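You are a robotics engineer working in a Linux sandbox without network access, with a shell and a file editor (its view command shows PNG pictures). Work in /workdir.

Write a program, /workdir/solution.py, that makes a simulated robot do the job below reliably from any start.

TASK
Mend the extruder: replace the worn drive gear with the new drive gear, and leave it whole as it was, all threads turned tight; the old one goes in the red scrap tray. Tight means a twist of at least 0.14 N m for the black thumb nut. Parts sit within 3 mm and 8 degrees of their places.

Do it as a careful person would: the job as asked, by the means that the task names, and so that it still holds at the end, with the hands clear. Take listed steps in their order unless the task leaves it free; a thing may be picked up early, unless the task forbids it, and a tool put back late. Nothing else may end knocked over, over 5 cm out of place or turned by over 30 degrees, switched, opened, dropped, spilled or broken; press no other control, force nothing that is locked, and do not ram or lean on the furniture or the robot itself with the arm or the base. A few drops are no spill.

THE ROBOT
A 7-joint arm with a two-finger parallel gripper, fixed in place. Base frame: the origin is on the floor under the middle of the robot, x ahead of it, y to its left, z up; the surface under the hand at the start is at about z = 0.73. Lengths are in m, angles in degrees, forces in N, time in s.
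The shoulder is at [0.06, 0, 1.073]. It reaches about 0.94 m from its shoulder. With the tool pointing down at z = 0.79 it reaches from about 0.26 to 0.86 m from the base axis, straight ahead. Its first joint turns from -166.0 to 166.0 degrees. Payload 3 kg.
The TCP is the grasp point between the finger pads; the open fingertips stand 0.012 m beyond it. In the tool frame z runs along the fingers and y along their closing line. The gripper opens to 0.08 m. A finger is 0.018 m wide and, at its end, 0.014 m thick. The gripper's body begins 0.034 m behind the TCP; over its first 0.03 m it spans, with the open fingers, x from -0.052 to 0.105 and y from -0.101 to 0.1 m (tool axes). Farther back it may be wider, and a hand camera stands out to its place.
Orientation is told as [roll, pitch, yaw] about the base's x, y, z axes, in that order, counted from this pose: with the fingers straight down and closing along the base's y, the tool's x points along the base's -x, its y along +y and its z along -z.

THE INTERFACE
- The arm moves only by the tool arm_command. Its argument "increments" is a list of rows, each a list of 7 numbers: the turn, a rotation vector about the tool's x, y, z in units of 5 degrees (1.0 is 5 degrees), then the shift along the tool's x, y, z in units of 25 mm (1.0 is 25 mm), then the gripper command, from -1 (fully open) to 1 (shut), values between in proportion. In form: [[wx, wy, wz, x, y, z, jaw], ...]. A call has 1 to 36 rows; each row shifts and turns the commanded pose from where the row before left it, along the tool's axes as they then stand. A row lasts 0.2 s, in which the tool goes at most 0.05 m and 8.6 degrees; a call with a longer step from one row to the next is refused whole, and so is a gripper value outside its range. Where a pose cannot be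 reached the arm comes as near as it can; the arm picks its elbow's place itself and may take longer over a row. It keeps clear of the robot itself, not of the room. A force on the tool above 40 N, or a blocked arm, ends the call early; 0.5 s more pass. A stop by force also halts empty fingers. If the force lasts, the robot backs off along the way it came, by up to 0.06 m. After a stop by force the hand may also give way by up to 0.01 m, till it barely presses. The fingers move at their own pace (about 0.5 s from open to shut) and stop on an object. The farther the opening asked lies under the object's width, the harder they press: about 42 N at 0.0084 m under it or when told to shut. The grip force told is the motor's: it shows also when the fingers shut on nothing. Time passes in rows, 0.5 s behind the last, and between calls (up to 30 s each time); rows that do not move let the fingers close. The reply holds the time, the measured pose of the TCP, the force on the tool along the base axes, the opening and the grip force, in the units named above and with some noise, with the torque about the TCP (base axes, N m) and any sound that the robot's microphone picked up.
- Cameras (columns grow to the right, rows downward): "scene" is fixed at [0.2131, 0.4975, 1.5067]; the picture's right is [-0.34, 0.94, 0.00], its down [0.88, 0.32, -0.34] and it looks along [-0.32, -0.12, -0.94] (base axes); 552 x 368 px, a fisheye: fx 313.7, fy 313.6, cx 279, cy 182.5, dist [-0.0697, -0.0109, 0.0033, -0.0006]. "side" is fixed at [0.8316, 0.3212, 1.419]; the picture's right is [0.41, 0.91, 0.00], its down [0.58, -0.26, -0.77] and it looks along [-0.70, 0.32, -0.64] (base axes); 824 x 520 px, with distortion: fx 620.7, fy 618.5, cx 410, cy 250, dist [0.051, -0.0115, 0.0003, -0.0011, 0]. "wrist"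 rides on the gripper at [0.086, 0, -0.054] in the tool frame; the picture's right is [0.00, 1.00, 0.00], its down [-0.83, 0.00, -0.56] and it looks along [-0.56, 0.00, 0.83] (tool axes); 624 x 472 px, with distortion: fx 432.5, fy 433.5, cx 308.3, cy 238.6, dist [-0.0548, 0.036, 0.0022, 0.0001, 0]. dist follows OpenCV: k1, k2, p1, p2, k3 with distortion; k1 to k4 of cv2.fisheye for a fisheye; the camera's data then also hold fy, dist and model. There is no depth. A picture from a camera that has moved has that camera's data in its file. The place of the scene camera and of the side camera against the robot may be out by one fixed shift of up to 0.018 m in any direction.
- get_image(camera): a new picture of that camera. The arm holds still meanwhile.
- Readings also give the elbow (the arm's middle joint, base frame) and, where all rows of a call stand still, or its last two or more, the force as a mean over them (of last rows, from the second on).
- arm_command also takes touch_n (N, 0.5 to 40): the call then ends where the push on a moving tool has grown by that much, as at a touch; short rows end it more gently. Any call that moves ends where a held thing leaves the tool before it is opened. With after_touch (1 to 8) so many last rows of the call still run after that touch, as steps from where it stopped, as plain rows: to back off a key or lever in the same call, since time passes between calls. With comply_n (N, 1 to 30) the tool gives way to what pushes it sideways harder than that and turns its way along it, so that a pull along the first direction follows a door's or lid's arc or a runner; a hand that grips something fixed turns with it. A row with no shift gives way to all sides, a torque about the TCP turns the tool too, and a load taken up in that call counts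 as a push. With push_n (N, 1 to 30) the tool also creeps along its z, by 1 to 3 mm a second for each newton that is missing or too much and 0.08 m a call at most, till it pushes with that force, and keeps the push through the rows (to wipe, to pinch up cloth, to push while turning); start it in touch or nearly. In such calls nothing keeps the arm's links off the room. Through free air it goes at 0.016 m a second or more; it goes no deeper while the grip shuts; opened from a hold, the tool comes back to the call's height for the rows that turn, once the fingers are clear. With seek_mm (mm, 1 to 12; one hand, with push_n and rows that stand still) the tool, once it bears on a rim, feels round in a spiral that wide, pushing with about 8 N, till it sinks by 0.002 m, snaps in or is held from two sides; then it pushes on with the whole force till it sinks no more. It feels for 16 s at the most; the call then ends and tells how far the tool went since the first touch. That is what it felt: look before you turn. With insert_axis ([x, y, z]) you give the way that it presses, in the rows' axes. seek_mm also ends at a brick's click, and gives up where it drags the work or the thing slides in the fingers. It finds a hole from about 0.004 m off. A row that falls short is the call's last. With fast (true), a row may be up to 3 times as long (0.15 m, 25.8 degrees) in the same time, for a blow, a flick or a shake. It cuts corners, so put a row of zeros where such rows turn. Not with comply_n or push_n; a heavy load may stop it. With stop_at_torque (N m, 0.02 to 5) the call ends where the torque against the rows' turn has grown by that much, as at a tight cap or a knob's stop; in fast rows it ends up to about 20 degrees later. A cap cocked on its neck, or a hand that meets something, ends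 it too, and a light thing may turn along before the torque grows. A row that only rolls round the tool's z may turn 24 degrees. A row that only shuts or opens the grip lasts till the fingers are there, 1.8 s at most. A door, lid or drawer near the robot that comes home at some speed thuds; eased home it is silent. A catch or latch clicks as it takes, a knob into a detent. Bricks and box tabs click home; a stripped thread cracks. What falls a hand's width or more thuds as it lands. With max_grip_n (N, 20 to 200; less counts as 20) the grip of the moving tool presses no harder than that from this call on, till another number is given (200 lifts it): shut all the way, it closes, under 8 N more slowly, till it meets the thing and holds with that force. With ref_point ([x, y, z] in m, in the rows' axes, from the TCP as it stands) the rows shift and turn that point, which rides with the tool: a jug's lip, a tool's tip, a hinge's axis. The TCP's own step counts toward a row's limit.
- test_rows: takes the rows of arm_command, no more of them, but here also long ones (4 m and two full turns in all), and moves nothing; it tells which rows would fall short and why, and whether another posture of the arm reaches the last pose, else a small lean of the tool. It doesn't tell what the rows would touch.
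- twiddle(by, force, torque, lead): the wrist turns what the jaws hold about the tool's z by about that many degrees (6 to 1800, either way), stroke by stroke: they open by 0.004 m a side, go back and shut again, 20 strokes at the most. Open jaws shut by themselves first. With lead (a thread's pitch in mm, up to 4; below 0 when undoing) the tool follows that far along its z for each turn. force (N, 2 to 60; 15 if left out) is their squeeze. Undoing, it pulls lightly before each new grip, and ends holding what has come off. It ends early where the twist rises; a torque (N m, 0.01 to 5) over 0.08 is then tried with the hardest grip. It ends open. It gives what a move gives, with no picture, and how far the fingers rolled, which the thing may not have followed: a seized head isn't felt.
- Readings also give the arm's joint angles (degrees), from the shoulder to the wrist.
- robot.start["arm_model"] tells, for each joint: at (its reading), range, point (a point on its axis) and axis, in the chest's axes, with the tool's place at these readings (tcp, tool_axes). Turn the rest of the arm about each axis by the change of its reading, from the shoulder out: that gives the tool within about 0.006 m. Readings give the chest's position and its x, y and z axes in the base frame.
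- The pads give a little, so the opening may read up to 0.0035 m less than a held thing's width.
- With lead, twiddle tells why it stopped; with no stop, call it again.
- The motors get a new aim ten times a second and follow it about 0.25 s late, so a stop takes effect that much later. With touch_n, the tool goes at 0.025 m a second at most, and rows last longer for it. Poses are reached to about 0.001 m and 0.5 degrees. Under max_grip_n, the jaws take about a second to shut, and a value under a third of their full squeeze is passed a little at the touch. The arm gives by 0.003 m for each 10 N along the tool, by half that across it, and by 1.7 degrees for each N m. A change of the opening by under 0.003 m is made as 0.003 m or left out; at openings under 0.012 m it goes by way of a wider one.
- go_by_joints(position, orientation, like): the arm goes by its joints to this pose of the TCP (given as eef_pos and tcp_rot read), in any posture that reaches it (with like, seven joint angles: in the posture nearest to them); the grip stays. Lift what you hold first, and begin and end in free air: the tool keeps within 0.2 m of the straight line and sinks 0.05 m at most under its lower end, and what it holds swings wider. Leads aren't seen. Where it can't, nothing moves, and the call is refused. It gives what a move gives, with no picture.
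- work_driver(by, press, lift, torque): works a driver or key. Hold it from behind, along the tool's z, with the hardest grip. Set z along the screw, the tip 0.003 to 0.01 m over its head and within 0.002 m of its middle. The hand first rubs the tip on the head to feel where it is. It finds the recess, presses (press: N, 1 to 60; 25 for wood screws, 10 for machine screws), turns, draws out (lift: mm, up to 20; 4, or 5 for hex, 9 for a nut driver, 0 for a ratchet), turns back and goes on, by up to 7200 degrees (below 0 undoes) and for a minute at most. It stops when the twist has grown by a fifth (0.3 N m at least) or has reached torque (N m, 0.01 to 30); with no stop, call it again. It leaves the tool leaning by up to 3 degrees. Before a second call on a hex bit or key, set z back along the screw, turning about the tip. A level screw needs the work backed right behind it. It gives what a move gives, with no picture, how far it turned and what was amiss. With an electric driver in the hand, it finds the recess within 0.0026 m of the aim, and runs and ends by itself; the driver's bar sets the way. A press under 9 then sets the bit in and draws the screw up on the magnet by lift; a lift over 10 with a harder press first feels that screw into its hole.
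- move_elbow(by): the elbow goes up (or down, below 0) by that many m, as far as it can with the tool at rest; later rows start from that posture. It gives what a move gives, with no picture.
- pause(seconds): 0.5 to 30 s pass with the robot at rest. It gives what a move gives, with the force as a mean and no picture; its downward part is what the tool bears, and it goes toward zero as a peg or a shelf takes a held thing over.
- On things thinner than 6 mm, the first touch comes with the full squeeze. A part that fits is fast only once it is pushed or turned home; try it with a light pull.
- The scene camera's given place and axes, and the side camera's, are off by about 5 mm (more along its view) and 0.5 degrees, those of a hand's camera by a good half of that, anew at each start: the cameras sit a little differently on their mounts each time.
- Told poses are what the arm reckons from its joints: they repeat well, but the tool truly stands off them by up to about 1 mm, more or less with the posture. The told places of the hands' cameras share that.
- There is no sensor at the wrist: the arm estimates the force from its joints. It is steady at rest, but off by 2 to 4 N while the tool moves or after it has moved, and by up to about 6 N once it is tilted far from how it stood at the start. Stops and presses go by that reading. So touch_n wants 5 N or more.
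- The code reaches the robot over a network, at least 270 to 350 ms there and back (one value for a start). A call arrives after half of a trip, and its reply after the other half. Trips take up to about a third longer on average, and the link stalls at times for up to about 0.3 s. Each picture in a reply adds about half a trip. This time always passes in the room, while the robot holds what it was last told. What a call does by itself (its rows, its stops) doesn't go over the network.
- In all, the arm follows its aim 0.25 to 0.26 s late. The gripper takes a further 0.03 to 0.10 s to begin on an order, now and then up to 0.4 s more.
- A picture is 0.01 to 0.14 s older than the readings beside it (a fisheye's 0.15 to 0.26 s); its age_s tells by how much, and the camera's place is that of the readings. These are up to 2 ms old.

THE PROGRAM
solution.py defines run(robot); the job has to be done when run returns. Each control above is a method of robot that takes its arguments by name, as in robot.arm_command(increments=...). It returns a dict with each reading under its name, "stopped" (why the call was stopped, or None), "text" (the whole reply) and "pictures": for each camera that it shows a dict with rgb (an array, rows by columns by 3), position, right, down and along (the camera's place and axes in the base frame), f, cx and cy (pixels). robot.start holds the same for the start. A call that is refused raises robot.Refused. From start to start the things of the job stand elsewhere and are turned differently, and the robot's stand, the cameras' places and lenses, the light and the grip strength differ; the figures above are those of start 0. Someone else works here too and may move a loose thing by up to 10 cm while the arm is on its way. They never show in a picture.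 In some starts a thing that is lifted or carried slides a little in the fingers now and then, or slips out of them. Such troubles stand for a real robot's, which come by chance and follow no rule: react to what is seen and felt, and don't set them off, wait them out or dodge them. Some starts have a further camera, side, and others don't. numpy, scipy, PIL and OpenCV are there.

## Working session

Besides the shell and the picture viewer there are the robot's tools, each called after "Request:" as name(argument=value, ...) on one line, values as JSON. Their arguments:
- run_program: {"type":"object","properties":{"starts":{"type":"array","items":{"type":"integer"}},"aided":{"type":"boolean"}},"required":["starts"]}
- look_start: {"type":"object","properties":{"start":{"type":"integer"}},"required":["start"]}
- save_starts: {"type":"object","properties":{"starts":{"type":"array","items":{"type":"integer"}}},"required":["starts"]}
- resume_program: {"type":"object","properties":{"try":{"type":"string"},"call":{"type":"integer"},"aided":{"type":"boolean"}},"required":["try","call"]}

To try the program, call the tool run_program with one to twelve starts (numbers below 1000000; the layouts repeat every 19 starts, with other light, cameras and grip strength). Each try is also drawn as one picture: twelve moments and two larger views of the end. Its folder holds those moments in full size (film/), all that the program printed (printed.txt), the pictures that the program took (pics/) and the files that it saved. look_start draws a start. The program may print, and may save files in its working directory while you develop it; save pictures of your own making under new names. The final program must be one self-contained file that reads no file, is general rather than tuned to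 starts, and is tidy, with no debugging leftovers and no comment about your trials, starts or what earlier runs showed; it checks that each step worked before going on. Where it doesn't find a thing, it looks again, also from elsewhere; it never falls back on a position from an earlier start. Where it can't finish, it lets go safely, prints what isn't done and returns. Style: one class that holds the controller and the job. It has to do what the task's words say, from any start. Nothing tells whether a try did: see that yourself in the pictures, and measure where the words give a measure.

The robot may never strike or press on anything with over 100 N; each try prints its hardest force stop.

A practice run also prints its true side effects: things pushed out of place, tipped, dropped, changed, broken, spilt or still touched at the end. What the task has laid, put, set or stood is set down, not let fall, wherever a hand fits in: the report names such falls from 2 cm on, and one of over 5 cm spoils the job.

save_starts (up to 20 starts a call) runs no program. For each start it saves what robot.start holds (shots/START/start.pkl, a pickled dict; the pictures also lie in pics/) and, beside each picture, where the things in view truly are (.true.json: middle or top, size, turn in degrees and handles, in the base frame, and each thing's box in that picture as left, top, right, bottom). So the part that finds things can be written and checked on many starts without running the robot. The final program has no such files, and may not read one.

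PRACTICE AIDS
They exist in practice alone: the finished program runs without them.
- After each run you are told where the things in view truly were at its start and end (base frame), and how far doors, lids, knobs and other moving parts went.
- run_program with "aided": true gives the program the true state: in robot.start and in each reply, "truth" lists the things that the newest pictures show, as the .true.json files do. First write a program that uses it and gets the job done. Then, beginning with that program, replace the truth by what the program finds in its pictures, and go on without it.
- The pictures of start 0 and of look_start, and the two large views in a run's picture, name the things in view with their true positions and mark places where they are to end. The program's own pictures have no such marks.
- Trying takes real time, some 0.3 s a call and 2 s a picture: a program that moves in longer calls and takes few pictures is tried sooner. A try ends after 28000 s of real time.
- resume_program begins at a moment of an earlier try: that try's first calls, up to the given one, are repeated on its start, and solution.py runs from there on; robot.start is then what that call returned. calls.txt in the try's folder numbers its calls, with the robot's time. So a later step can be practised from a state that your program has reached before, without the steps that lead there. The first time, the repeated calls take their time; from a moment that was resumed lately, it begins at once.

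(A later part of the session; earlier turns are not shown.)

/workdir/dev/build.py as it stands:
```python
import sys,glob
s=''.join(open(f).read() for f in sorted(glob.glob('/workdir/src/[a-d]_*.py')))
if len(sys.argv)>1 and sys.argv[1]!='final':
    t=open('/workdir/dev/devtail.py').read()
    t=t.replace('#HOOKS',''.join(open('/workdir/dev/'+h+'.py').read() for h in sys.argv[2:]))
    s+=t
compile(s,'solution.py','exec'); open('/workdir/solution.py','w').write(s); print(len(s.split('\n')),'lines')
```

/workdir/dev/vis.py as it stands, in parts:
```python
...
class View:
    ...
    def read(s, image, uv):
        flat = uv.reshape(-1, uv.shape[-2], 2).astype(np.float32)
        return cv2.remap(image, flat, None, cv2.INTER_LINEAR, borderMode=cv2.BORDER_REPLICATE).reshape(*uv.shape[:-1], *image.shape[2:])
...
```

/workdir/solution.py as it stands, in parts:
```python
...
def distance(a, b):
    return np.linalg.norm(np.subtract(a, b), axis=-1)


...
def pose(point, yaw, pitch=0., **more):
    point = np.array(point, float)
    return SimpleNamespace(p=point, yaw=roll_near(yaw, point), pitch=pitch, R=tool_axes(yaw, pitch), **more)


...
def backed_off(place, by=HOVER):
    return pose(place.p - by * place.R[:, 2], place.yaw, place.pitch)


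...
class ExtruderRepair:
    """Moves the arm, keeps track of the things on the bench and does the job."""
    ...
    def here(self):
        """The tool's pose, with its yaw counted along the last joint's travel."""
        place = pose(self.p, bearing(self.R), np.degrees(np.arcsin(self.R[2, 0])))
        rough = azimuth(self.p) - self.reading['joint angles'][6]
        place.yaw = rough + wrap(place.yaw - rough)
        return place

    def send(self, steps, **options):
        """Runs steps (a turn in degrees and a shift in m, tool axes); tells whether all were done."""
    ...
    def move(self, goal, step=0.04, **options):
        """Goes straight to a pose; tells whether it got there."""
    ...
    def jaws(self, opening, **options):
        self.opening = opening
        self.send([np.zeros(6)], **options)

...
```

Request:
resume_program(try="048_start2007", call=543)

```text
start 2007: the program ran to its end; ended at 1415 s after 253 calls; force stops 0; side effects: none; picture: runs/051_start2007/film.png
truly, at the start (base frame, m): new drive gear middle [0.14, 0.634, 0.739], turned 70.0 degrees; extruder cover middle [0.228, 0.615, 0.801], turned -8.0 degrees; black thumb nut middle [0.189, 0.621, 0.813], turned -8.0 degrees; black thumb nut middle [0.266, 0.61, 0.813], turned -8.0 degrees; feed knob middle [0.228, 0.615, 0.817], turned -8.0 degrees; worn drive gear middle [0.228, 0.615, 0.786], turned -8.0 degrees; red scrap tray top [0.279, 0.529, 0.734], turned -174.0 degrees; red scrap tray middle [0.279, 0.529, 0.742], turned -174.0 degrees
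truly, at the end (base frame, m): new drive gear middle [0.228, 0.615, 0.786], turned -106.0 degrees; extruder cover middle [0.228, 0.616, 0.801], turned -8.0 degrees; black thumb nut middle [0.189, 0.621, 0.813], turned -93.0 degrees; black thumb nut middle [0.266, 0.61, 0.813], turned -120.0 degrees; feed knob middle [0.228, 0.615, 0.817], turned -8.0 degrees; worn drive gear middle [0.279, 0.531, 0.743], turned -8.0 degrees; red scrap tray top [0.279, 0.529, 0.734], turned -174.0 degrees; red scrap tray middle [0.279, 0.529, 0.742], turned -174.0 degrees; extruder leaflet middle [0.243, 0.79, 0.863], turned -4.0 degrees; grey relay middle [-0.158, 0.67, 0.753], turned -8.0 degrees; fuse holder middle [-0.158, 0.674, 0.738], turned -8.0 degrees
True 0.0187 deg:Nm 0.4:0.01 0.9:-0.00 1.5:0.00 2.1:-0.05 2.3:-0.07 2.7:0.00 3.3:0.03 3.9:-0.05 4.4:-0.06 5.0:-0.11 5.5:-0.09 5.7:-0.10 6.3:-0.06 6.8:-0.06 7.4:-0.07 7.9:-0.05
True 0.0187 deg:Nm 0.3:0.01 0.9:0.05 1.5:-0.04 2.0:-0.07 2.5:-0.07 3.0:0.03 3.6:0.00 4.1:0.01 4.6:-0.02 5.1:-0.01 5.5:-0.07 6.0:-0.07 6.5:-0.08 7.0:-0.07 7.5:-0.07 8.0:-0.05
```

```bash
cd /workdir && python dev/build.py final && cmp solution.py dev/final_051.py && echo "final restored"
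```

```text
1493 lines
final restored
```

```bash
cd /workdir && python - <<'EOF'
s=open('/workdir/dev/final_051.py').read()
s+='''

def run(robot):
    robot.start['pictures'] = robot.get_image(camera='wrist')['pictures']
    job = ExtruderRepair(robot)
    for xy in ([0.189, 0.621], [0.266, 0.61]):
        def angle():
            t = [o for o in robot.get_image(camera='wrist').get('truth') or [] if o['name'] == 'black thumb nut' and distance(o['centre'][:2], xy) < 0.01]
            return t[0]['yaw'] if t else None
        grip = pose([xy[0] + 0.0008, xy[1] - 0.0004, 0.8205], 197)
        job.jaws(0.032); job.move(backed_off(grip)); print('nut at first', angle())
        for limit in (0.14, 0.2, 0.3):
            ok = job.move(grip, 0.003, touch_n=8); job.jaws(0.); a = angle()
            zero = job.reading['wrist_torque'][2]
            done = job.send([[0, 0, 8, 0, 0, 0]] * 6, stop_at_torque=limit, max_grip_n=45)
            turned, t = grip.yaw - job.here.yaw, job.reading['wrist_torque'][2] - zero
            job.jaws(0.032); job.move(backed_off(job.here), 0.01); job.move(backed_off(grip))
            print(' limit', limit, 'gripped at', a, 'tripped', not done, 'hand %.0f' % turned, 'Nm after %.2f' % t, 'nut', angle())
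'''
open('/workdir/solution.py','w').write(s)
EOF
```

```text
(no output)
```

Request:
resume_program(try="048_start2007", call=543, aided=true)

```text
start 2007: the program ran to its end; ended at 1135 s after 55 calls; force stops 0; side effects: none; picture: runs/052_start2007/film.png
truly, at the start (base frame, m): new drive gear middle [0.14, 0.634, 0.739], turned 70.0 degrees; extruder cover middle [0.228, 0.615, 0.801], turned -8.0 degrees; black thumb nut middle [0.189, 0.621, 0.813], turned -8.0 degrees; black thumb nut middle [0.266, 0.61, 0.813], turned -8.0 degrees; feed knob middle [0.228, 0.615, 0.817], turned -8.0 degrees; worn drive gear middle [0.228, 0.615, 0.786], turned -8.0 degrees; red scrap tray top [0.279, 0.529, 0.734], turned -174.0 degrees; red scrap tray middle [0.279, 0.529, 0.742], turned -174.0 degrees
truly, at the end (base frame, m): new drive gear middle [0.228, 0.615, 0.786], turned -106.0 degrees; extruder cover middle [0.228, 0.616, 0.801], turned -8.0 degrees; black thumb nut middle [0.189, 0.621, 0.813], turned -103.0 degrees; black thumb nut middle [0.266, 0.61, 0.813], turned -120.0 degrees; feed knob middle [0.228, 0.615, 0.817], turned -8.0 degrees; worn drive gear middle [0.279, 0.531, 0.743], turned -8.0 degrees; red scrap tray top [0.279, 0.529, 0.734], turned -174.0 degrees; red scrap tray middle [0.279, 0.529, 0.742], turned -174.0 degrees; extruder leaflet middle [0.243, 0.79, 0.863], turned -4.0 degrees; grey relay middle [-0.158, 0.67, 0.753], turned -8.0 degrees; green terminal plug middle [-0.151, 0.724, 0.748], turned -8.0 degrees
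nut at first -96.0
 limit 0.14 gripped at -96.0 tripped True hand 1 Nm after -0.02 nut -93.0
 limit 0.2 gripped at -93.0 tripped True hand 7 Nm after -0.12 nut -94.0
 limit 0.3 gripped at -94.0 tripped True hand 19 Nm after -0.05 nut -103.0
nut at first -120.0
 limit 0.14 gripped at -120.0 tripped True hand 1 Nm after -0.12 nut -120.0
 limit 0.2 gripped at -120.0 tripped True hand 1 Nm after -0.14 nut -120.0
 limit 0.3 gripped at -120.0 tripped True hand 14 Nm after -0.09 nut -120.0
```

```bash
cd /workdir && python dev/build.py final && cmp solution.py dev/final_051.py && echo "final restored"
```

```text
1493 lines
final restored
```

```bash
cd /workdir && diff solution.py dev/final_051.py && echo same; grep -n "TIGHT" -r src; grep -n "def screw" -A75 src/d_job.py
```

```text
same
src/d_job.py:14:TIGHT = 0.2                          # N m
src/d_job.py:899:                firm = 0 if self.roll(STROKE / 3, stop_at_torque=TIGHT, max_grip_n=45) else firm + 1
886:    def screw(self, nut):
887-        """Starts the held nut on its thread and turns it down till two strokes in a row meet a firm twist."""
888-        self.roll(STROKE)
889-        if self.comes_free() or not self.holds():
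890-            return False
891-        tight = grip_pose(self.seated(nut), self.here.yaw + STROKE)
892-        grip, left, firm = pose(tight.p, tight.yaw), THREAD, 0
893-        for _ in range(15):
894-            left -= LEAD * STROKE / 360
895-            grip.p = tight.p + UP * max(left, 0)
896-            if not self.regrip(nut, grip, STROKE):
897-                return False
898-            if left < 0.0003:
899-                firm = 0 if self.roll(STROKE / 3, stop_at_torque=TIGHT, max_grip_n=45) else firm + 1
900-            if firm == 2:
901-                break
902-            self.roll(self.here.yaw - grip.yaw + STROKE, max_grip_n=45)
903-        return True
904-
905-    def mounting_yaw(self, part):
906-        """The hand's yaw for putting a held part on: so that it is turned as it was, where the fingers have room."""
907-        if part.kind == 'nut':
908-            return azimuth(self.at(*part.seat)) + 170
909-        as_it_was = heading(part.grip.R[:, 0] * [-1, -1, 1])
910-        keep = part is self.cover or part is self.knob and abs(wrap(as_it_was - part.across)) < 45
911-        return self.yaw(as_it_was if keep else part.across)
912-
913-    def mount(self):
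914-        """Puts the held part on its stud or shaft, or sets it down to be taken better; tells whether it is home."""
915-        part = self.held
916-        if abs(part.grip.tilt) > 3 or abs(part.grip.t[0]) > 0.003:
917-            self.park()
918-            return False
919-        yaw = self.mounting_yaw(part)
920-        home = pose(self.at(*part.seat) - tool_axes(yaw) @ part.grip.t, yaw)
921-        rests = home.p[2] + (THREAD if part.kind == 'nut' else 0)
922-        above = pose(home.p + UP * (STUD_TOP + 0.012 - part.seat[2]), yaw)
923-        if not (self.travel(above) and self.settle(above)):
924-            if self.holds():
925-                self.park()
926-            return False
927-        self.touch_down(rests - 0.002)
928-        if self.holds() and (self.p[2] > rests + 0.0015 or part is self.knob):
929-            self.send([np.zeros(6)] * 3, push_n=28 if part is self.knob else 6, seek_mm=4)
930-            self.aim = self.p, self.R
931-        if not self.holds():
932-            return False
933-        if self.p[2] > rests + 0.0075 or part.kind == 'nut' and not self.screw(part):
934-            if self.holds() and self.rise_to(above.p[2], 0.005) and self.holds():
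935-                self.park()
936-            return False
937-        self.release('on')
938-        return self.is_home(part)
939-
940-    def is_home(self, part):
941-        """Checks by eye that a part is down on its seat; the knob is felt as well, and pressed if it stands high."""
942-        height = self.check_stud(part)
943-        if part is self.knob and height is not None:
944-            for _ in range(2):
945-                height = self.feel_knob()
946-                if height < 0.001:
947-                    break
948-                self.send([np.zeros(6)] * 15, push_n=30)
949-                self.aim = self.p, self.R
950-                self.shift(UP * 0.02)
951-            self.rise_to(self.at(0, 0, 0.135)[2])
952-        return height is not None and height < 0.002
953-
954-    # ------------------------------------------------------------ the job
955-
956-    def take(self, part):
957-        """Gets a part into the jaws from wherever it is; tells whether that worked."""
958-        self.locate(part)
959-        return self.pick_up(part) if part.state == 'loose' else self.take_off(part)
960-
961-    def remove(self, part):
```

```bash
cd /workdir && cat runs/052_start2007/printed.txt | tail -60; tail -70 runs/052_start2007/solution.py
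```

```text
nut at first -96.0
 limit 0.14 gripped at -96.0 tripped True hand 1 Nm after -0.02 nut -93.0
 limit 0.2 gripped at -93.0 tripped True hand 7 Nm after -0.12 nut -94.0
 limit 0.3 gripped at -94.0 tripped True hand 19 Nm after -0.05 nut -103.0
nut at first -120.0
 limit 0.14 gripped at -120.0 tripped True hand 1 Nm after -0.12 nut -120.0
 limit 0.2 gripped at -120.0 tripped True hand 1 Nm after -0.14 nut -120.0
 limit 0.3 gripped at -120.0 tripped True hand 14 Nm after -0.09 nut -120.0
        raise RuntimeError(f'the {part.name} could not be put in the tray')

    def check(self):
        """Takes a last look at the whole extruder and at the worn gear."""
        self.view_from(self.at(0, -0.02, 0.16), self.yaw(90))
        whole = [posed(body, body.R, body.t) for body in self.assemble()]
        if refine([self.look()], whole, [], SLIDING, 3) < SURE:
            raise RuntimeError('the extruder does not look whole')
        if self.worn.state == 'loose':
            self.inspect(self.worn)
        self.discard(self.worn)

    def install(self, part):
        for _ in range(16):
            self.locate(part)
            if part.state == 'on':
                self.remove(part)
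            if self.pick_up(part) and self.mount():
                return
        raise RuntimeError(f'the {part.name} could not be put on')

    def withdraw(self):
        """Leaves nothing in the hand and the hand clear of the work."""
        if self.held and self.holds():
            try:
                self.park()
            except RuntimeError:
                self.touch_down(self.frame.t[2])
                self.release('loose')
        self.rise_to(max(self.p[2], BENCH + 0.2))
        if self.cells is not None:
            self.view_from(self.at(0, -0.1, 0.24), self.yaw(90))

    def run(self):
        outer_first, inner_first = [self.knob, *self.nuts, self.cover], [self.new, self.cover, *self.nuts, self.knob]
        steps = [('find the extruder, the new gear and the tray', self.survey, ())]
        steps += [(f'take off the {part.name}', self.remove, (part,)) for part in outer_first]
        steps += [('put the worn gear in the scrap tray', self.discard, (self.worn,))]
        steps += [(f'put on the {part.name}', self.install, (part,)) for part in inner_first]
        steps += [('check the work', self.check, ())]
        try:
            while steps:
                steps[0][1](*steps[0][2])
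                steps.pop(0)
            print('The extruder is mended and the worn gear is in the scrap tray.')
        except (RuntimeError, self.robot.Refused) as trouble:
            print(f'Stopped, as {trouble}. Not done: ' + '; '.join(step[0] for step in steps) + '.')
        self.withdraw()


def run(robot):
    ExtruderRepair(robot).run()


def run(robot):
    robot.start['pictures'] = robot.get_image(camera='wrist')['pictures']
    job = ExtruderRepair(robot)
    for xy in ([0.189, 0.621], [0.266, 0.61]):
        def angle():
            t = [o for o in robot.get_image(camera='wrist').get('truth') or [] if o['name'] == 'black thumb nut' and distance(o['centre'][:2], xy) < 0.01]
            return t[0]['yaw'] if t else None
        grip = pose([xy[0] + 0.0008, xy[1] - 0.0004, 0.8205], 197)
        job.jaws(0.032); job.move(backed_off(grip)); print('nut at first', angle())
        for limit in (0.14, 0.2, 0.3):
            ok = job.move(grip, 0.003, touch_n=8); job.jaws(0.); a = angle()
            zero = job.reading['wrist_torque'][2]
            done = job.send([[0, 0, 8, 0, 0, 0]] * 6, stop_at_torque=limit, max_grip_n=45)
            turned, t = grip.yaw - job.here.yaw, job.reading['wrist_torque'][2] - zero
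            job.jaws(0.032); job.move(backed_off(job.here), 0.01); job.move(backed_off(grip))
            print(' limit', limit, 'gripped at', a, 'tripped', not done, 'hand %.0f' % turned, 'Nm after %.2f' % t, 'nut', angle())
```

```bash
cd /workdir && sed -n 1,40p src/d_job.py; grep -n "def roll" -A22 src/d_job.py; grep -n "def regrip" -A25 src/d_job.py; grep -n "def send" -A32 src/d_job.py; grep -n "def unscrew" -A32 src/d_job.py
```

```text
# ---------------------------------------------------------------- the robot

SHOULDER = np.array([0.06, 0., 1.073])
TIP = np.array([0.0095, 0., 0.012])  # a fingertip's corner in the tool frame
PITCHES = 0, 10, -10, 20, -20, -25, 30, 40, 48
BENCH = 0.73
HOVER = 0.05
KNOB_TOUCH = 0.1075                  # the tool's height over the bench with its tips on the seated knob
CELL, CELLS = 0.005, 221             # the map of the bench round the extruder
SURE = 0.45                          # the least score of a sighting of the extruder
LEAD, THREAD = 0.0008, 0.0048        # a thumb nut's travel in a turn, and in all
STROKE = 240                         # a turn of the wrist between two grips
TIGHT = 0.2                          # N m


def tool_axes(yaw, pitch=0., lean=0.):
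    """With no pitch the fingers point down; more pitch raises the camera's side."""
    return turn(yaw, pitch, lean) @ DOWN


def azimuth(point):
    return heading(point - SHOULDER)


def roll_near(yaw, point):
    """The same yaw, counted so that it lies nearest the middle of the last joint's range."""
    middle = azimuth(point) + 45
    return middle + wrap(yaw - middle)


def pose(point, yaw, pitch=0., **more):
    point = np.array(point, float)
    return SimpleNamespace(p=point, yaw=roll_near(yaw, point), pitch=pitch, R=tool_axes(yaw, pitch), **more)


def orbit(around, radius, z, pitch=0.):
    """A pose that faces outward at an azimuth and a distance from the shoulder."""
    return pose([*(SHOULDER + radius * turn(around)[:, 0])[:2], z], around, pitch)

26:def roll_near(yaw, point):
27-    """The same yaw, counted so that it lies nearest the middle of the last joint's range."""
28-    middle = azimuth(point) + 45
29-    return middle + wrap(yaw - middle)
30-
31-
32-def pose(point, yaw, pitch=0., **more):
33-    point = np.array(point, float)
34-    return SimpleNamespace(p=point, yaw=roll_near(yaw, point), pitch=pitch, R=tool_axes(yaw, pitch), **more)
35-
36-
37-def orbit(around, radius, z, pitch=0.):
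38-    """A pose that faces outward at an azimuth and a distance from the shoulder."""
39-    return pose([*(SHOULDER + radius * turn(around)[:, 0])[:2], z], around, pitch)
40-
41-
42-def backed_off(place, by=HOVER):
43-    return pose(place.p - by * place.R[:, 2], place.yaw, place.pitch)
44-
45-
46-def wrist(place):
47-    flange = place.p - 0.207 * place.R[:, 2]
48-    out = np.cross(place.R[:, 2], np.cross(flange - SHOULDER, place.R[:, 2]))
--
211:    def roll(self, angle, **options):
212-        return self.send([[0, 0, angle / 10, 0, 0, 0]] * 10, **options)
213-
214-    def travel(self, goal):
215-        """Goes up, across at the lowest clear height, and down; tells whether it got there."""
216-        start, points, boxes = self.here, self.obstacles(), self.boxes()
217-        for z in np.arange(max(start.p[2], goal.p[2]), max(start.p[2], goal.p[2], BENCH + 0.26) + 0.001, 0.015):
218-            way = (pose([*(start.p + s * (goal.p - start.p))[:2], z], start.yaw + s * (goal.yaw - start.yaw),
219-                        start.pitch + s * (goal.pitch - start.pitch)) for s in np.linspace(0, 1, 25))
220-            if all(clearance(points, place, boxes) > 0.004 for place in way):
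221-                break
222-        arrived = ((z < start.p[2] + 0.002 or self.rise_to(z))
223-                   and self.move(pose([*goal.p[:2], z], goal.yaw, goal.pitch))
224-                   and (z < goal.p[2] + 0.002 or self.move(goal, 0.025)))
225-        if not arrived and not self.slipped:
226-            self.shunned.append(goal)
227-        return arrived
228-
229-    def usable(self, place):
230-        """Whether a pose is within reach and unlike those that the hand has failed to get to."""
231-        return reachable(place) and not any(
232-            distance(place.p, bad.p) < 0.06 and abs(place.yaw - bad.yaw) < 15 and abs(place.pitch - bad.pitch) < 6
233-            for bad in self.shunned[-8:])
862:    def regrip(self, nut, grip, angle):
863-        """Opens, rolls back above the nut and takes it again."""
864-        self.jaws(nut.width + 0.012)
865-        self.send([[0, 0, 0, 0, 0, -0.009]] * 2 + [[0, 0, -angle / 10, 0, 0, 0]] * 10)
866-        self.move(grip, 0.006)
867-        self.jaws(0.)
868-        return self.holds()
869-
870-    def unscrew(self, nut):
871-        """Turns the held nut till it is off its thread."""
872-        self.jaws(0., max_grip_n=200)
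873-        grip = grip_pose(nut, self.here.yaw)
874-        left = self.at(*nut.seat)[2] + THREAD - nut.t[2]
875-        for _ in range(16):
876-            self.roll(-STROKE)
877-            left -= LEAD * STROKE / 360
878-            if left < 0.0003 and self.comes_free():
879-                return self.holds()
880-            grip.p[2] += LEAD * STROKE / 360 * (left > 0)
881-            if not self.regrip(nut, grip, -STROKE):
882-                return False
883-        self.release('on')
884-        raise RuntimeError(f'the {nut.name} does not come off')
885-
886-    def screw(self, nut):
887-        """Starts the held nut on its thread and turns it down till two strokes in a row meet a firm twist."""
150:    def send(self, steps, **options):
151-        """Runs steps (a turn in degrees and a shift in m, tool axes); tells whether all were done."""
152-        p, R = self.aim
153-        for first in range(0, len(steps), 36):
154-            part = np.array(steps[first:first + 36], float)
155-            for step in part:
156-                p, R = p + R @ step[3:], R @ Rotation.from_rotvec(step[:3], degrees=True).as_matrix()
157-            rows = np.c_[part[:, :3] / 5, part[:, 3:] / 0.025, np.full(len(part), 1 - self.opening / 0.04)]
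158-            self.reading = self.robot.arm_command(increments=rows.tolist(), **options)
159-            if self.reading['stopped'] or distance(self.p, p) > 0.006 or angle_between(R, self.R) > 3:
160-                self.aim = self.p, self.R
161-                return False
162-        self.aim = p, R
163-        return True
164-
165-    def move(self, goal, step=0.04, **options):
166-        """Goes straight to a pose; tells whether it got there."""
167-        p, R = self.aim
168-        lean, pitch, yaw = self.reading['tcp_rot']
169-        start, end = (self.here.yaw + wrap(yaw - self.here.yaw), pitch, lean), (goal.yaw, goal.pitch, 0)
170-        count = int(max(distance(goal.p, p) / step, distance(start, end) / 7)) + 1
171-        steps = []
172-        for angles in np.linspace(start, end, count + 1)[1:]:
173-            axes = tool_axes(*angles)
174-            steps.append([*Rotation.from_matrix(R.T @ axes).as_rotvec(degrees=True), *(goal.p - p) @ R / count])
175-            R = axes
176-        if not self.send(steps, **options):
177-            return False
178-        # The joints stick a little, so the next move starts between what was asked and what is read.
179-        self.aim = (goal.p + self.p) / 2, Rotation.from_matrix([R, self.R]).mean().as_matrix()
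180-        return True
181-
182-    def shift(self, by, step=0.025, **options):
870:    def unscrew(self, nut):
871-        """Turns the held nut till it is off its thread."""
872-        self.jaws(0., max_grip_n=200)
873-        grip = grip_pose(nut, self.here.yaw)
874-        left = self.at(*nut.seat)[2] + THREAD - nut.t[2]
875-        for _ in range(16):
876-            self.roll(-STROKE)
877-            left -= LEAD * STROKE / 360
878-            if left < 0.0003 and self.comes_free():
879-                return self.holds()
880-            grip.p[2] += LEAD * STROKE / 360 * (left > 0)
881-            if not self.regrip(nut, grip, -STROKE):
882-                return False
883-        self.release('on')
884-        raise RuntimeError(f'the {nut.name} does not come off')
885-
886-    def screw(self, nut):
887-        """Starts the held nut on its thread and turns it down till two strokes in a row meet a firm twist."""
888-        self.roll(STROKE)
889-        if self.comes_free() or not self.holds():
890-            return False
891-        tight = grip_pose(self.seated(nut), self.here.yaw + STROKE)
892-        grip, left, firm = pose(tight.p, tight.yaw), THREAD, 0
893-        for _ in range(15):
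894-            left -= LEAD * STROKE / 360
895-            grip.p = tight.p + UP * max(left, 0)
896-            if not self.regrip(nut, grip, STROKE):
897-                return False
898-            if left < 0.0003:
899-                firm = 0 if self.roll(STROKE / 3, stop_at_torque=TIGHT, max_grip_n=45) else firm + 1
900-            if firm == 2:
901-                break
902-            self.roll(self.here.yaw - grip.yaw + STROKE, max_grip_n=45)
```

```bash
cd /workdir && ls runs/048_start2003; grep -n "stop_at_torque" runs/048_start2003/calls.txt | cut -c1-260 | tail -30; head -5 runs/048_start2003/calls.txt | cut -c1-300
```

```text
calls.txt
film
film.png
pics
printed.txt
solution.py
1 2.9 s arm_command
2 3.3 s get_image
3 6.9 s arm_command
4 7.3 s get_image
5 12.5 s arm_command
```

```bash
cd /workdir && awk '{print $1,$2,$4}' runs/048_start2007/calls.txt | tail -110 | tr '\n' ';'; echo; ls runs/048_start2007/pics | grep png | tail -20 | tr '\n' ' '; grep -n "def release" -A25 src/d_job.py; grep -n "def jaws" -A12 src/d_job.py; grep -n "def grip_pose" -A8 src/*.py; grep -n "def __init__" -A28 src/d_job.py
```

```text
434 828.8 arm_command;435 830.3 arm_command;436 831.5 arm_command;437 834.9 arm_command;438 836.6 arm_command;439 837.9 arm_command;440 841.5 arm_command;441 843.9 arm_command;442 847.2 arm_command;443 848.9 arm_command;444 850.3 arm_command;445 853.2 arm_command;446 855.0 arm_command;447 858.2 arm_command;448 859.9 arm_command;449 861.2 arm_command;450 864.1 arm_command;451 866.0 arm_command;452 869.3 arm_command;453 871.0 arm_command;454 872.3 arm_command;455 875.3 arm_command;456 877.0 arm_command;457 881.1 arm_command;458 883.5 arm_command;459 884.8 arm_command;460 887.8 arm_command;461 889.0 arm_command;462 892.4 arm_command;463 894.0 arm_command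;464 895.3 arm_command;465 898.2 arm_command;466 899.3 arm_command;467 902.6 arm_command;468 904.4 arm_command;469 905.7 arm_command;470 908.6 arm_command;471 909.8 arm_command;472 913.2 arm_command;473 914.9 arm_command;474 916.2 arm_command;475 919.1 arm_command;476 920.4 arm_command;477 923.6 arm_command;478 925.4 arm_command;479 926.7 arm_command;480 928.4 arm_command;481 931.3 arm_command;482 932.7 arm_command;483 935.9 arm_command;484 937.8 arm_command;485 939.1 arm_command;486 943.1 arm_command;487 946.0 arm_command;488 947.3 arm_command;489 950.6 arm_command;490 952.3 arm_command;491 953.6 arm_command;492 954.8 arm_command;493 957.7 arm_command;494 959.0 arm_command;495 962.4 arm_command;496 963.9 arm_command;497 965.2 arm_command;498 967.5 arm_command;499 968.8 arm_command;500 970.9 arm_command;501 975.8 arm_command;502 976.3 get_image;503 978.2 arm_command;504 979.7 arm_command;505 980.1 get_image;506 983.1 arm_command;507 983.5 get_image;508 985.2 arm_command;509 988.0 arm_command;510 989.1 arm_command;511 989.5 get_image;512 991.1 arm_command;513 992.2 arm_command;514 994.1 arm_command;515 995.4 arm_command;516 997.4 arm_command;517 998.7 arm_command;518 1002.3 arm_command;519 1003.4 arm_command;520 1006.2 arm_command;521 1007.7 arm_command;522 1011.1 arm_command;523 1012.2 arm_command;524 1014.1 arm_command;525 1017.6 arm_command;526 1018.0 get_image;527 1019.5 arm_command;528 1023.2 arm_command;529 1024.2 arm_command;530 1027.7 arm_command;531 1029.3 arm_command;532 1030.5 arm_command;533 1031.8 arm_command;534 1035.5 arm_command;535 1035.9 get_image;536 1037.7 arm_command;537 1039.4 arm_command;538 1039.8 get_image;539 1042.8 arm_command;540 1043.2 get_image;541 1045.6 arm_command;542 1046.9 arm_command;543 1049.6 arm_command;
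356_wrist.png 359_wrist.png 361_wrist.png 366_wrist.png 382_wrist.png 385_wrist.png 387_wrist.png 391_wrist.png 461_wrist.png 464_wrist.png 466_wrist.png 470_wrist.png 558_wrist.png 561_wrist.png 563_wrist.png 567_wrist.png 583_wrist.png 592_wrist.png 595_wrist.png 597_wrist.png 606:    def release(self, state):
607-        """Opens the jaws and draws back; gives the part."""
608-        part = self.held
609-        self.others()
610-        self.jaws(self.width + 0.011)
611-        self.held, part.state, part.fallen = None, state, False
612-        self.move(backed_off(self.here), 0.01)
613-        return part
614-
615-    def take_off(self, part):
616-        """Takes a part off its stud or shaft."""
617-        self.jaws(part.width + 0.011)
618-        grip = grip_pose(part, azimuth(part.t) - 70 if part.kind == 'nut' else self.yaw(part.across))
619-        above = pose([*grip.p[:2], self.at(0, 0, 0.125)[2]], grip.yaw)
620-        if not (self.travel(above) and self.grasp(part, grip)):
621-            self.holds()
622-            self.check_stud(part)
623-            return False
624-        if part.kind == 'nut' and not self.unscrew(part):
625-            return False
626-        clear = grip.p[2] - underside(part) + self.at(0, 0, STUD_TOP + 0.012)[2]
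627-        if not self.rise_to(clear, 0.004) and self.holds():
628-            self.release('on')
629-            self.check_stud(part)
630-        return self.holds()
631-
207:    def jaws(self, opening, **options):
208-        self.opening = opening
209-        self.send([np.zeros(6)], **options)
210-
211-    def roll(self, angle, **options):
212-        return self.send([[0, 0, angle / 10, 0, 0, 0]] * 10, **options)
213-
214-    def travel(self, goal):
215-        """Goes up, across at the lowest clear height, and down; tells whether it got there."""
216-        start, points, boxes = self.here, self.obstacles(), self.boxes()
217-        for z in np.arange(max(start.p[2], goal.p[2]), max(start.p[2], goal.p[2], BENCH + 0.26) + 0.001, 0.015):
218-            way = (pose([*(start.p + s * (goal.p - start.p))[:2], z], start.yaw + s * (goal.yaw - start.yaw),
219-                        start.pitch + s * (goal.pitch - start.pitch)) for s in np.linspace(0, 1, 25))
src/d_job.py:81:def grip_pose(thing, yaw, pitch=0., aside=0.):
src/d_job.py-82-    """The pose that has a thing between the pads, or a little aside, and the fingertips just off its support."""
src/d_job.py-83-    towards = tool_axes(yaw, pitch) @ (TIP * [-np.clip(pitch / 35, -0.7, 0.7), 0, 1])
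src/d_job.py-84-    rise = max(0.014 if on_edge(thing.R) else 0.004, underside(thing) + 0.0015 + tip_depth(pitch) - waist(thing)[2])
src/d_job.py-85-    across = (thing.cloud - thing.waist * UP) @ thing.R.T @ turn(yaw)[:, 1]
src/d_job.py-86-    middle = waist(thing) + turn(yaw) @ [aside, (across.min() + across.max()) / 2, 0]
src/d_job.py-87-    return pose(middle + towards * rise / towards[2], yaw, pitch, aside=aside, span=np.ptp(across))
src/d_job.py-88-
src/d_job.py-89-
102:    def __init__(self, robot):
103-        self.robot = robot
104-        self.reading = robot.start
105-        self.aim = self.p, self.R
106-        self.opening = 0.08
107-        self.camera = (np.array(robot.start['pictures']['wrist']['position']) - self.p) @ self.R
108-        self.fix = np.zeros(6)
109-        self.frame = SimpleNamespace(shape=FRAME, R=np.eye(3), t=np.zeros(3))
110-        self.bare = np.zeros((CELLS, CELLS), bool)
111-        self.bench = ~self.bare
112-        self.cells = None
113-        self.knob = make_thing('feed knob', 'knob', 'yellow', 'on', (0, 78))
114-        self.nuts = [make_thing(name + ' thumb nut', 'nut', 'black', 'on', (x, 76))
115-                     for name, x in (('first', -STUD_X), ('second', STUD_X))]
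116-        self.cover = make_thing('cover', 'cover', 'white', 'on', (0, 67))
117-        self.worn = make_thing('worn gear', 'gear', 'dull', 'on', (0, 47))
118-        self.new = make_thing('new gear', 'gear', 'brass', 'lost', (0, 47))
119-        self.tray = make_thing('scrap tray', 'tray', 'red', 'lost')
120-        self.things = [self.tray, self.knob, *self.nuts, self.cover, self.worn, self.new]
121-        self.held = None
122-        self.shunned = []
123-
124-    # ------------------------------------------------------------ readings and motion
125-
126-    @property
127-    def p(self):
128-        return np.array(self.reading['eef_pos'], float)
129-
130-    @property
```

```bash
cd /workdir && cp dev/final_051.py solution.py && cat >> solution.py <<'EOF'


def run(robot):
    robot.start['pictures'] = robot.get_image(camera='wrist')['pictures']
    job = ExtruderRepair(robot)
    job.opening = 0.032
    print('at', job.p, job.here.yaw)
    for n, xy in enumerate(([0.266, 0.61], [0.189, 0.621])):
        def angle():
            t = [o for o in robot.get_image(camera='wrist').get('truth') or [] if o['name'] == 'black thumb nut' and distance(o['centre'][:2], xy) < 0.01]
            return (t[0]['yaw'], t[0]['centre']) if t else None
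        grip = pose([xy[0] + 0.0008, xy[1] - 0.0004, 0.8205], 130)
        job.move(backed_off(grip)); print('nut at first', angle())
        def after():
            job.jaws(0.032); job.move(backed_off(job.here), 0.01); job.move(backed_off(grip))
            return angle()
        job.move(grip, 0.003, touch_n=8); job.jaws(0., max_grip_n=200)
        job.send([[0, 0, -6, 0, 0, 0]] * 15)
        print('loosened', after())
        if n == 0:
            for limit in (0.1, 0.14, 0.2, 0.3):
                job.move(grip, 0.003, touch_n=8)
                job.reading = robot.twiddle(by=180, torque=limit, lead=0.8)
                job.aim = job.p, job.R
                text = [l for l in job.reading['text'].split('\n') if not l.startswith(('time', 'eef', 'joint', 'elbow', 'chest', 'ft_', 'grip', 'tcp', 'wrist_t'))]
                print(' twiddle', limit, text, job.reading['stopped'], 'nut', after())
        else:
            for limit in (0.08, 0.11, 0.14, 0.17, 0.2, 0.25, 0.3):
                job.move(grip, 0.003, touch_n=8); job.jaws(0., max_grip_n=45)
                done = job.send([[0, 0, 3, 0, 0, 0]] * 36, stop_at_torque=limit, max_grip_n=45)
                turned = grip.yaw - job.here.yaw
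                print(' limit', limit, 'tripped', not done, 'hand %.0f' % turned, 'nut', after())
EOF
```

```text
(no output)
```

Request:
resume_program(try="048_start2007", call=500, aided=true)

```text
start 2007: the program ran to its end; ended at 1232 s after 93 calls; force stops 0; side effects: none; picture: runs/053_start2007/film.png
truly, at the start (base frame, m): new drive gear middle [0.14, 0.634, 0.739], turned 70.0 degrees; extruder cover middle [0.228, 0.615, 0.801], turned -8.0 degrees; black thumb nut middle [0.189, 0.621, 0.813], turned -8.0 degrees; black thumb nut middle [0.266, 0.61, 0.813], turned -8.0 degrees; feed knob middle [0.228, 0.615, 0.817], turned -8.0 degrees; worn drive gear middle [0.228, 0.615, 0.786], turned -8.0 degrees; red scrap tray top [0.279, 0.529, 0.734], turned -174.0 degrees; red scrap tray middle [0.279, 0.529, 0.742], turned -174.0 degrees
truly, at the end (base frame, m): new drive gear middle [0.228, 0.615, 0.786], turned -106.0 degrees; extruder cover middle [0.228, 0.616, 0.801], turned -8.0 degrees; black thumb nut middle [0.189, 0.621, 0.813], turned -107.0 degrees; black thumb nut middle [0.266, 0.61, 0.813], turned -118.0 degrees; feed knob middle [0.157, 0.544, 0.739], turned -98.0 degrees; worn drive gear middle [0.279, 0.531, 0.743], turned -8.0 degrees; red scrap tray top [0.279, 0.529, 0.734], turned -174.0 degrees; extruder leaflet middle [0.243, 0.79, 0.863], turned -4.0 degrees; red scrap tray middle [0.279, 0.529, 0.742], turned -174.0 degrees; grey relay middle [-0.158, 0.67, 0.753], turned -8.0 degrees; green terminal plug middle [-0.151, 0.724, 0.748], turned -8.0 degrees; fuse holder middle [-0.158, 0.674, 0.738], turned -8.0 degrees
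at [0.2657 0.6094 0.87  ] 216.20000000000002
nut at first (-120.0, [0.266, 0.61, 0.813])
loosened (-117.0, [0.266, 0.61, 0.813])
 twiddle 0.1 ['mean force: [0.68, 1.83, 0.29]', 'fingers rolled: 2.0', 'strokes: 2', 'stopped: the twist at the wrist rose to the torque asked for'] the twist at the wrist rose to the torque asked for nut (-117.0, [0.266, 0.61, 0.813])
 twiddle 0.14 ['mean force: [0.03, 0.82, 0.21]', 'fingers rolled: 2.0', 'strokes: 2', 'stopped: the twist at the wrist rose to the torque asked for'] the twist at the wrist rose to the torque asked for nut (-117.0, [0.266, 0.61, 0.813])
 twiddle 0.2 ['mean force: [-0.29, 0.26, 0.22]', 'fingers rolled: 180.0', 'strokes: 5'] None nut (-117.0, [0.266, 0.61, 0.813])
 twiddle 0.3 ['mean force: [-0.29, 0.61, -0.61]', 'fingers rolled: 180.0', 'strokes: 2'] None nut (-118.0, [0.266, 0.61, 0.813])
nut at first (-96.0, [0.189, 0.621, 0.813])
loosened (-6.0, [0.189, 0.621, 0.813])
 limit 0.08 tripped True hand 6 nut (-14.0, [0.189, 0.621, 0.813])
 limit 0.11 tripped True hand 23 nut (-37.0, [0.189, 0.621, 0.813])
 limit 0.14 tripped True hand 34 nut (-71.0, [0.189, 0.621, 0.813])
 limit 0.17 tripped True hand 12 nut (-83.0, [0.189, 0.621, 0.813])
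 limit 0.2 tripped True hand 3 nut (-86.0, [0.189, 0.621, 0.813])
 limit 0.25 tripped False hand 108 nut (-107.0, [0.189, 0.621, 0.813])
 limit 0.3 tripped True hand 1 nut (-107.0, [0.189, 0.621, 0.813])
```

```bash
cd /workdir && grep -n -i "nut" src/b_things.py | head -20; ls runs | tr '\n' ' ' | cut -c1-3000; echo; for d in runs/00[2-9]* runs/01[0-2]*; do echo $d $(wc -c < $d/printed.txt); done
```

```text
15:NUT = [disc(4.8, 0, 4), disc(9.6, 4, 13.5), disc(2.6, 13.5, 13.5), disc(2.6, 0, 0)]
25:    'nut': dict(shape=NUT, width=0.019, least=0.0105, waist=0.0105, tilts=(0, 40, 90, 180),
002_start0 003_start0 004_start0 005_start0 006_start0 007_start0 008_start0 009_start0 010_start0 011_start0 012_start0 013_start1 013_start4 014_start21 014_start22 014_start24 014_start25 014_start26 014_start27 014_start28 014_start29 014_start30 014_start31 014_start35 014_start37 015_start0 016_start0 017_start32 017_start33 017_start34 017_start36 017_start39 017_start40 017_start42 017_start43 017_start46 017_start48 017_start49 017_start56 019_start43 020_start43 021_start43 025_start1009 025_start1021 025_start1039 025_start43 026_start1009 026_start43 027_start39 027_start40 027_start43 027_start46 027_start49 027_start56 028_start57 028_start60 028_start61 028_start63 028_start66 028_start67 028_start69 028_start73 029_start76 029_start81 029_start83 029_start87 029_start89 029_start93 030_start2000 030_start2001 031_start63 032_start100 032_start102 032_start61 032_start66 032_start67 032_start73 033_start104 033_start105 033_start106 033_start107 033_start108 033_start109 033_start110 033_start66 034_start61 035_start61 036_start61 037_start100 038_start100 039_start61 040_start111 040_start112 040_start113 040_start114 040_start115 040_start116 040_start117 040_start118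 041_start118 042_start114 043_start119 043_start120 043_start121 043_start122 043_start123 043_start124 043_start125 043_start126 043_start127 043_start128 043_start129 043_start130 044_start131 044_start132 044_start133 044_start134 044_start135 044_start136 044_start137 044_start141 045_start133 045_start135 045_start137 045_start138 045_start139 045_start140 045_start142 045_start143 046_start139 047_start139 048_start2002 048_start2003 048_start2004 048_start2005 048_start2006 048_start2007 048_start2008 048_start2009 048_start2010 048_start2011 048_start2012 048_start2013 049_start2007 050_start2007 051_start2007 052_start2007 053_start2007 

runs/002_start0 4787
runs/003_start0 7115
runs/004_start0 3032
runs/005_start0 1310
runs/006_start0 11372
runs/007_start0 6378
runs/008_start0 4540
runs/009_start0 7404
runs/010_start0 1770
runs/011_start0 4125
runs/012_start0 1916
```

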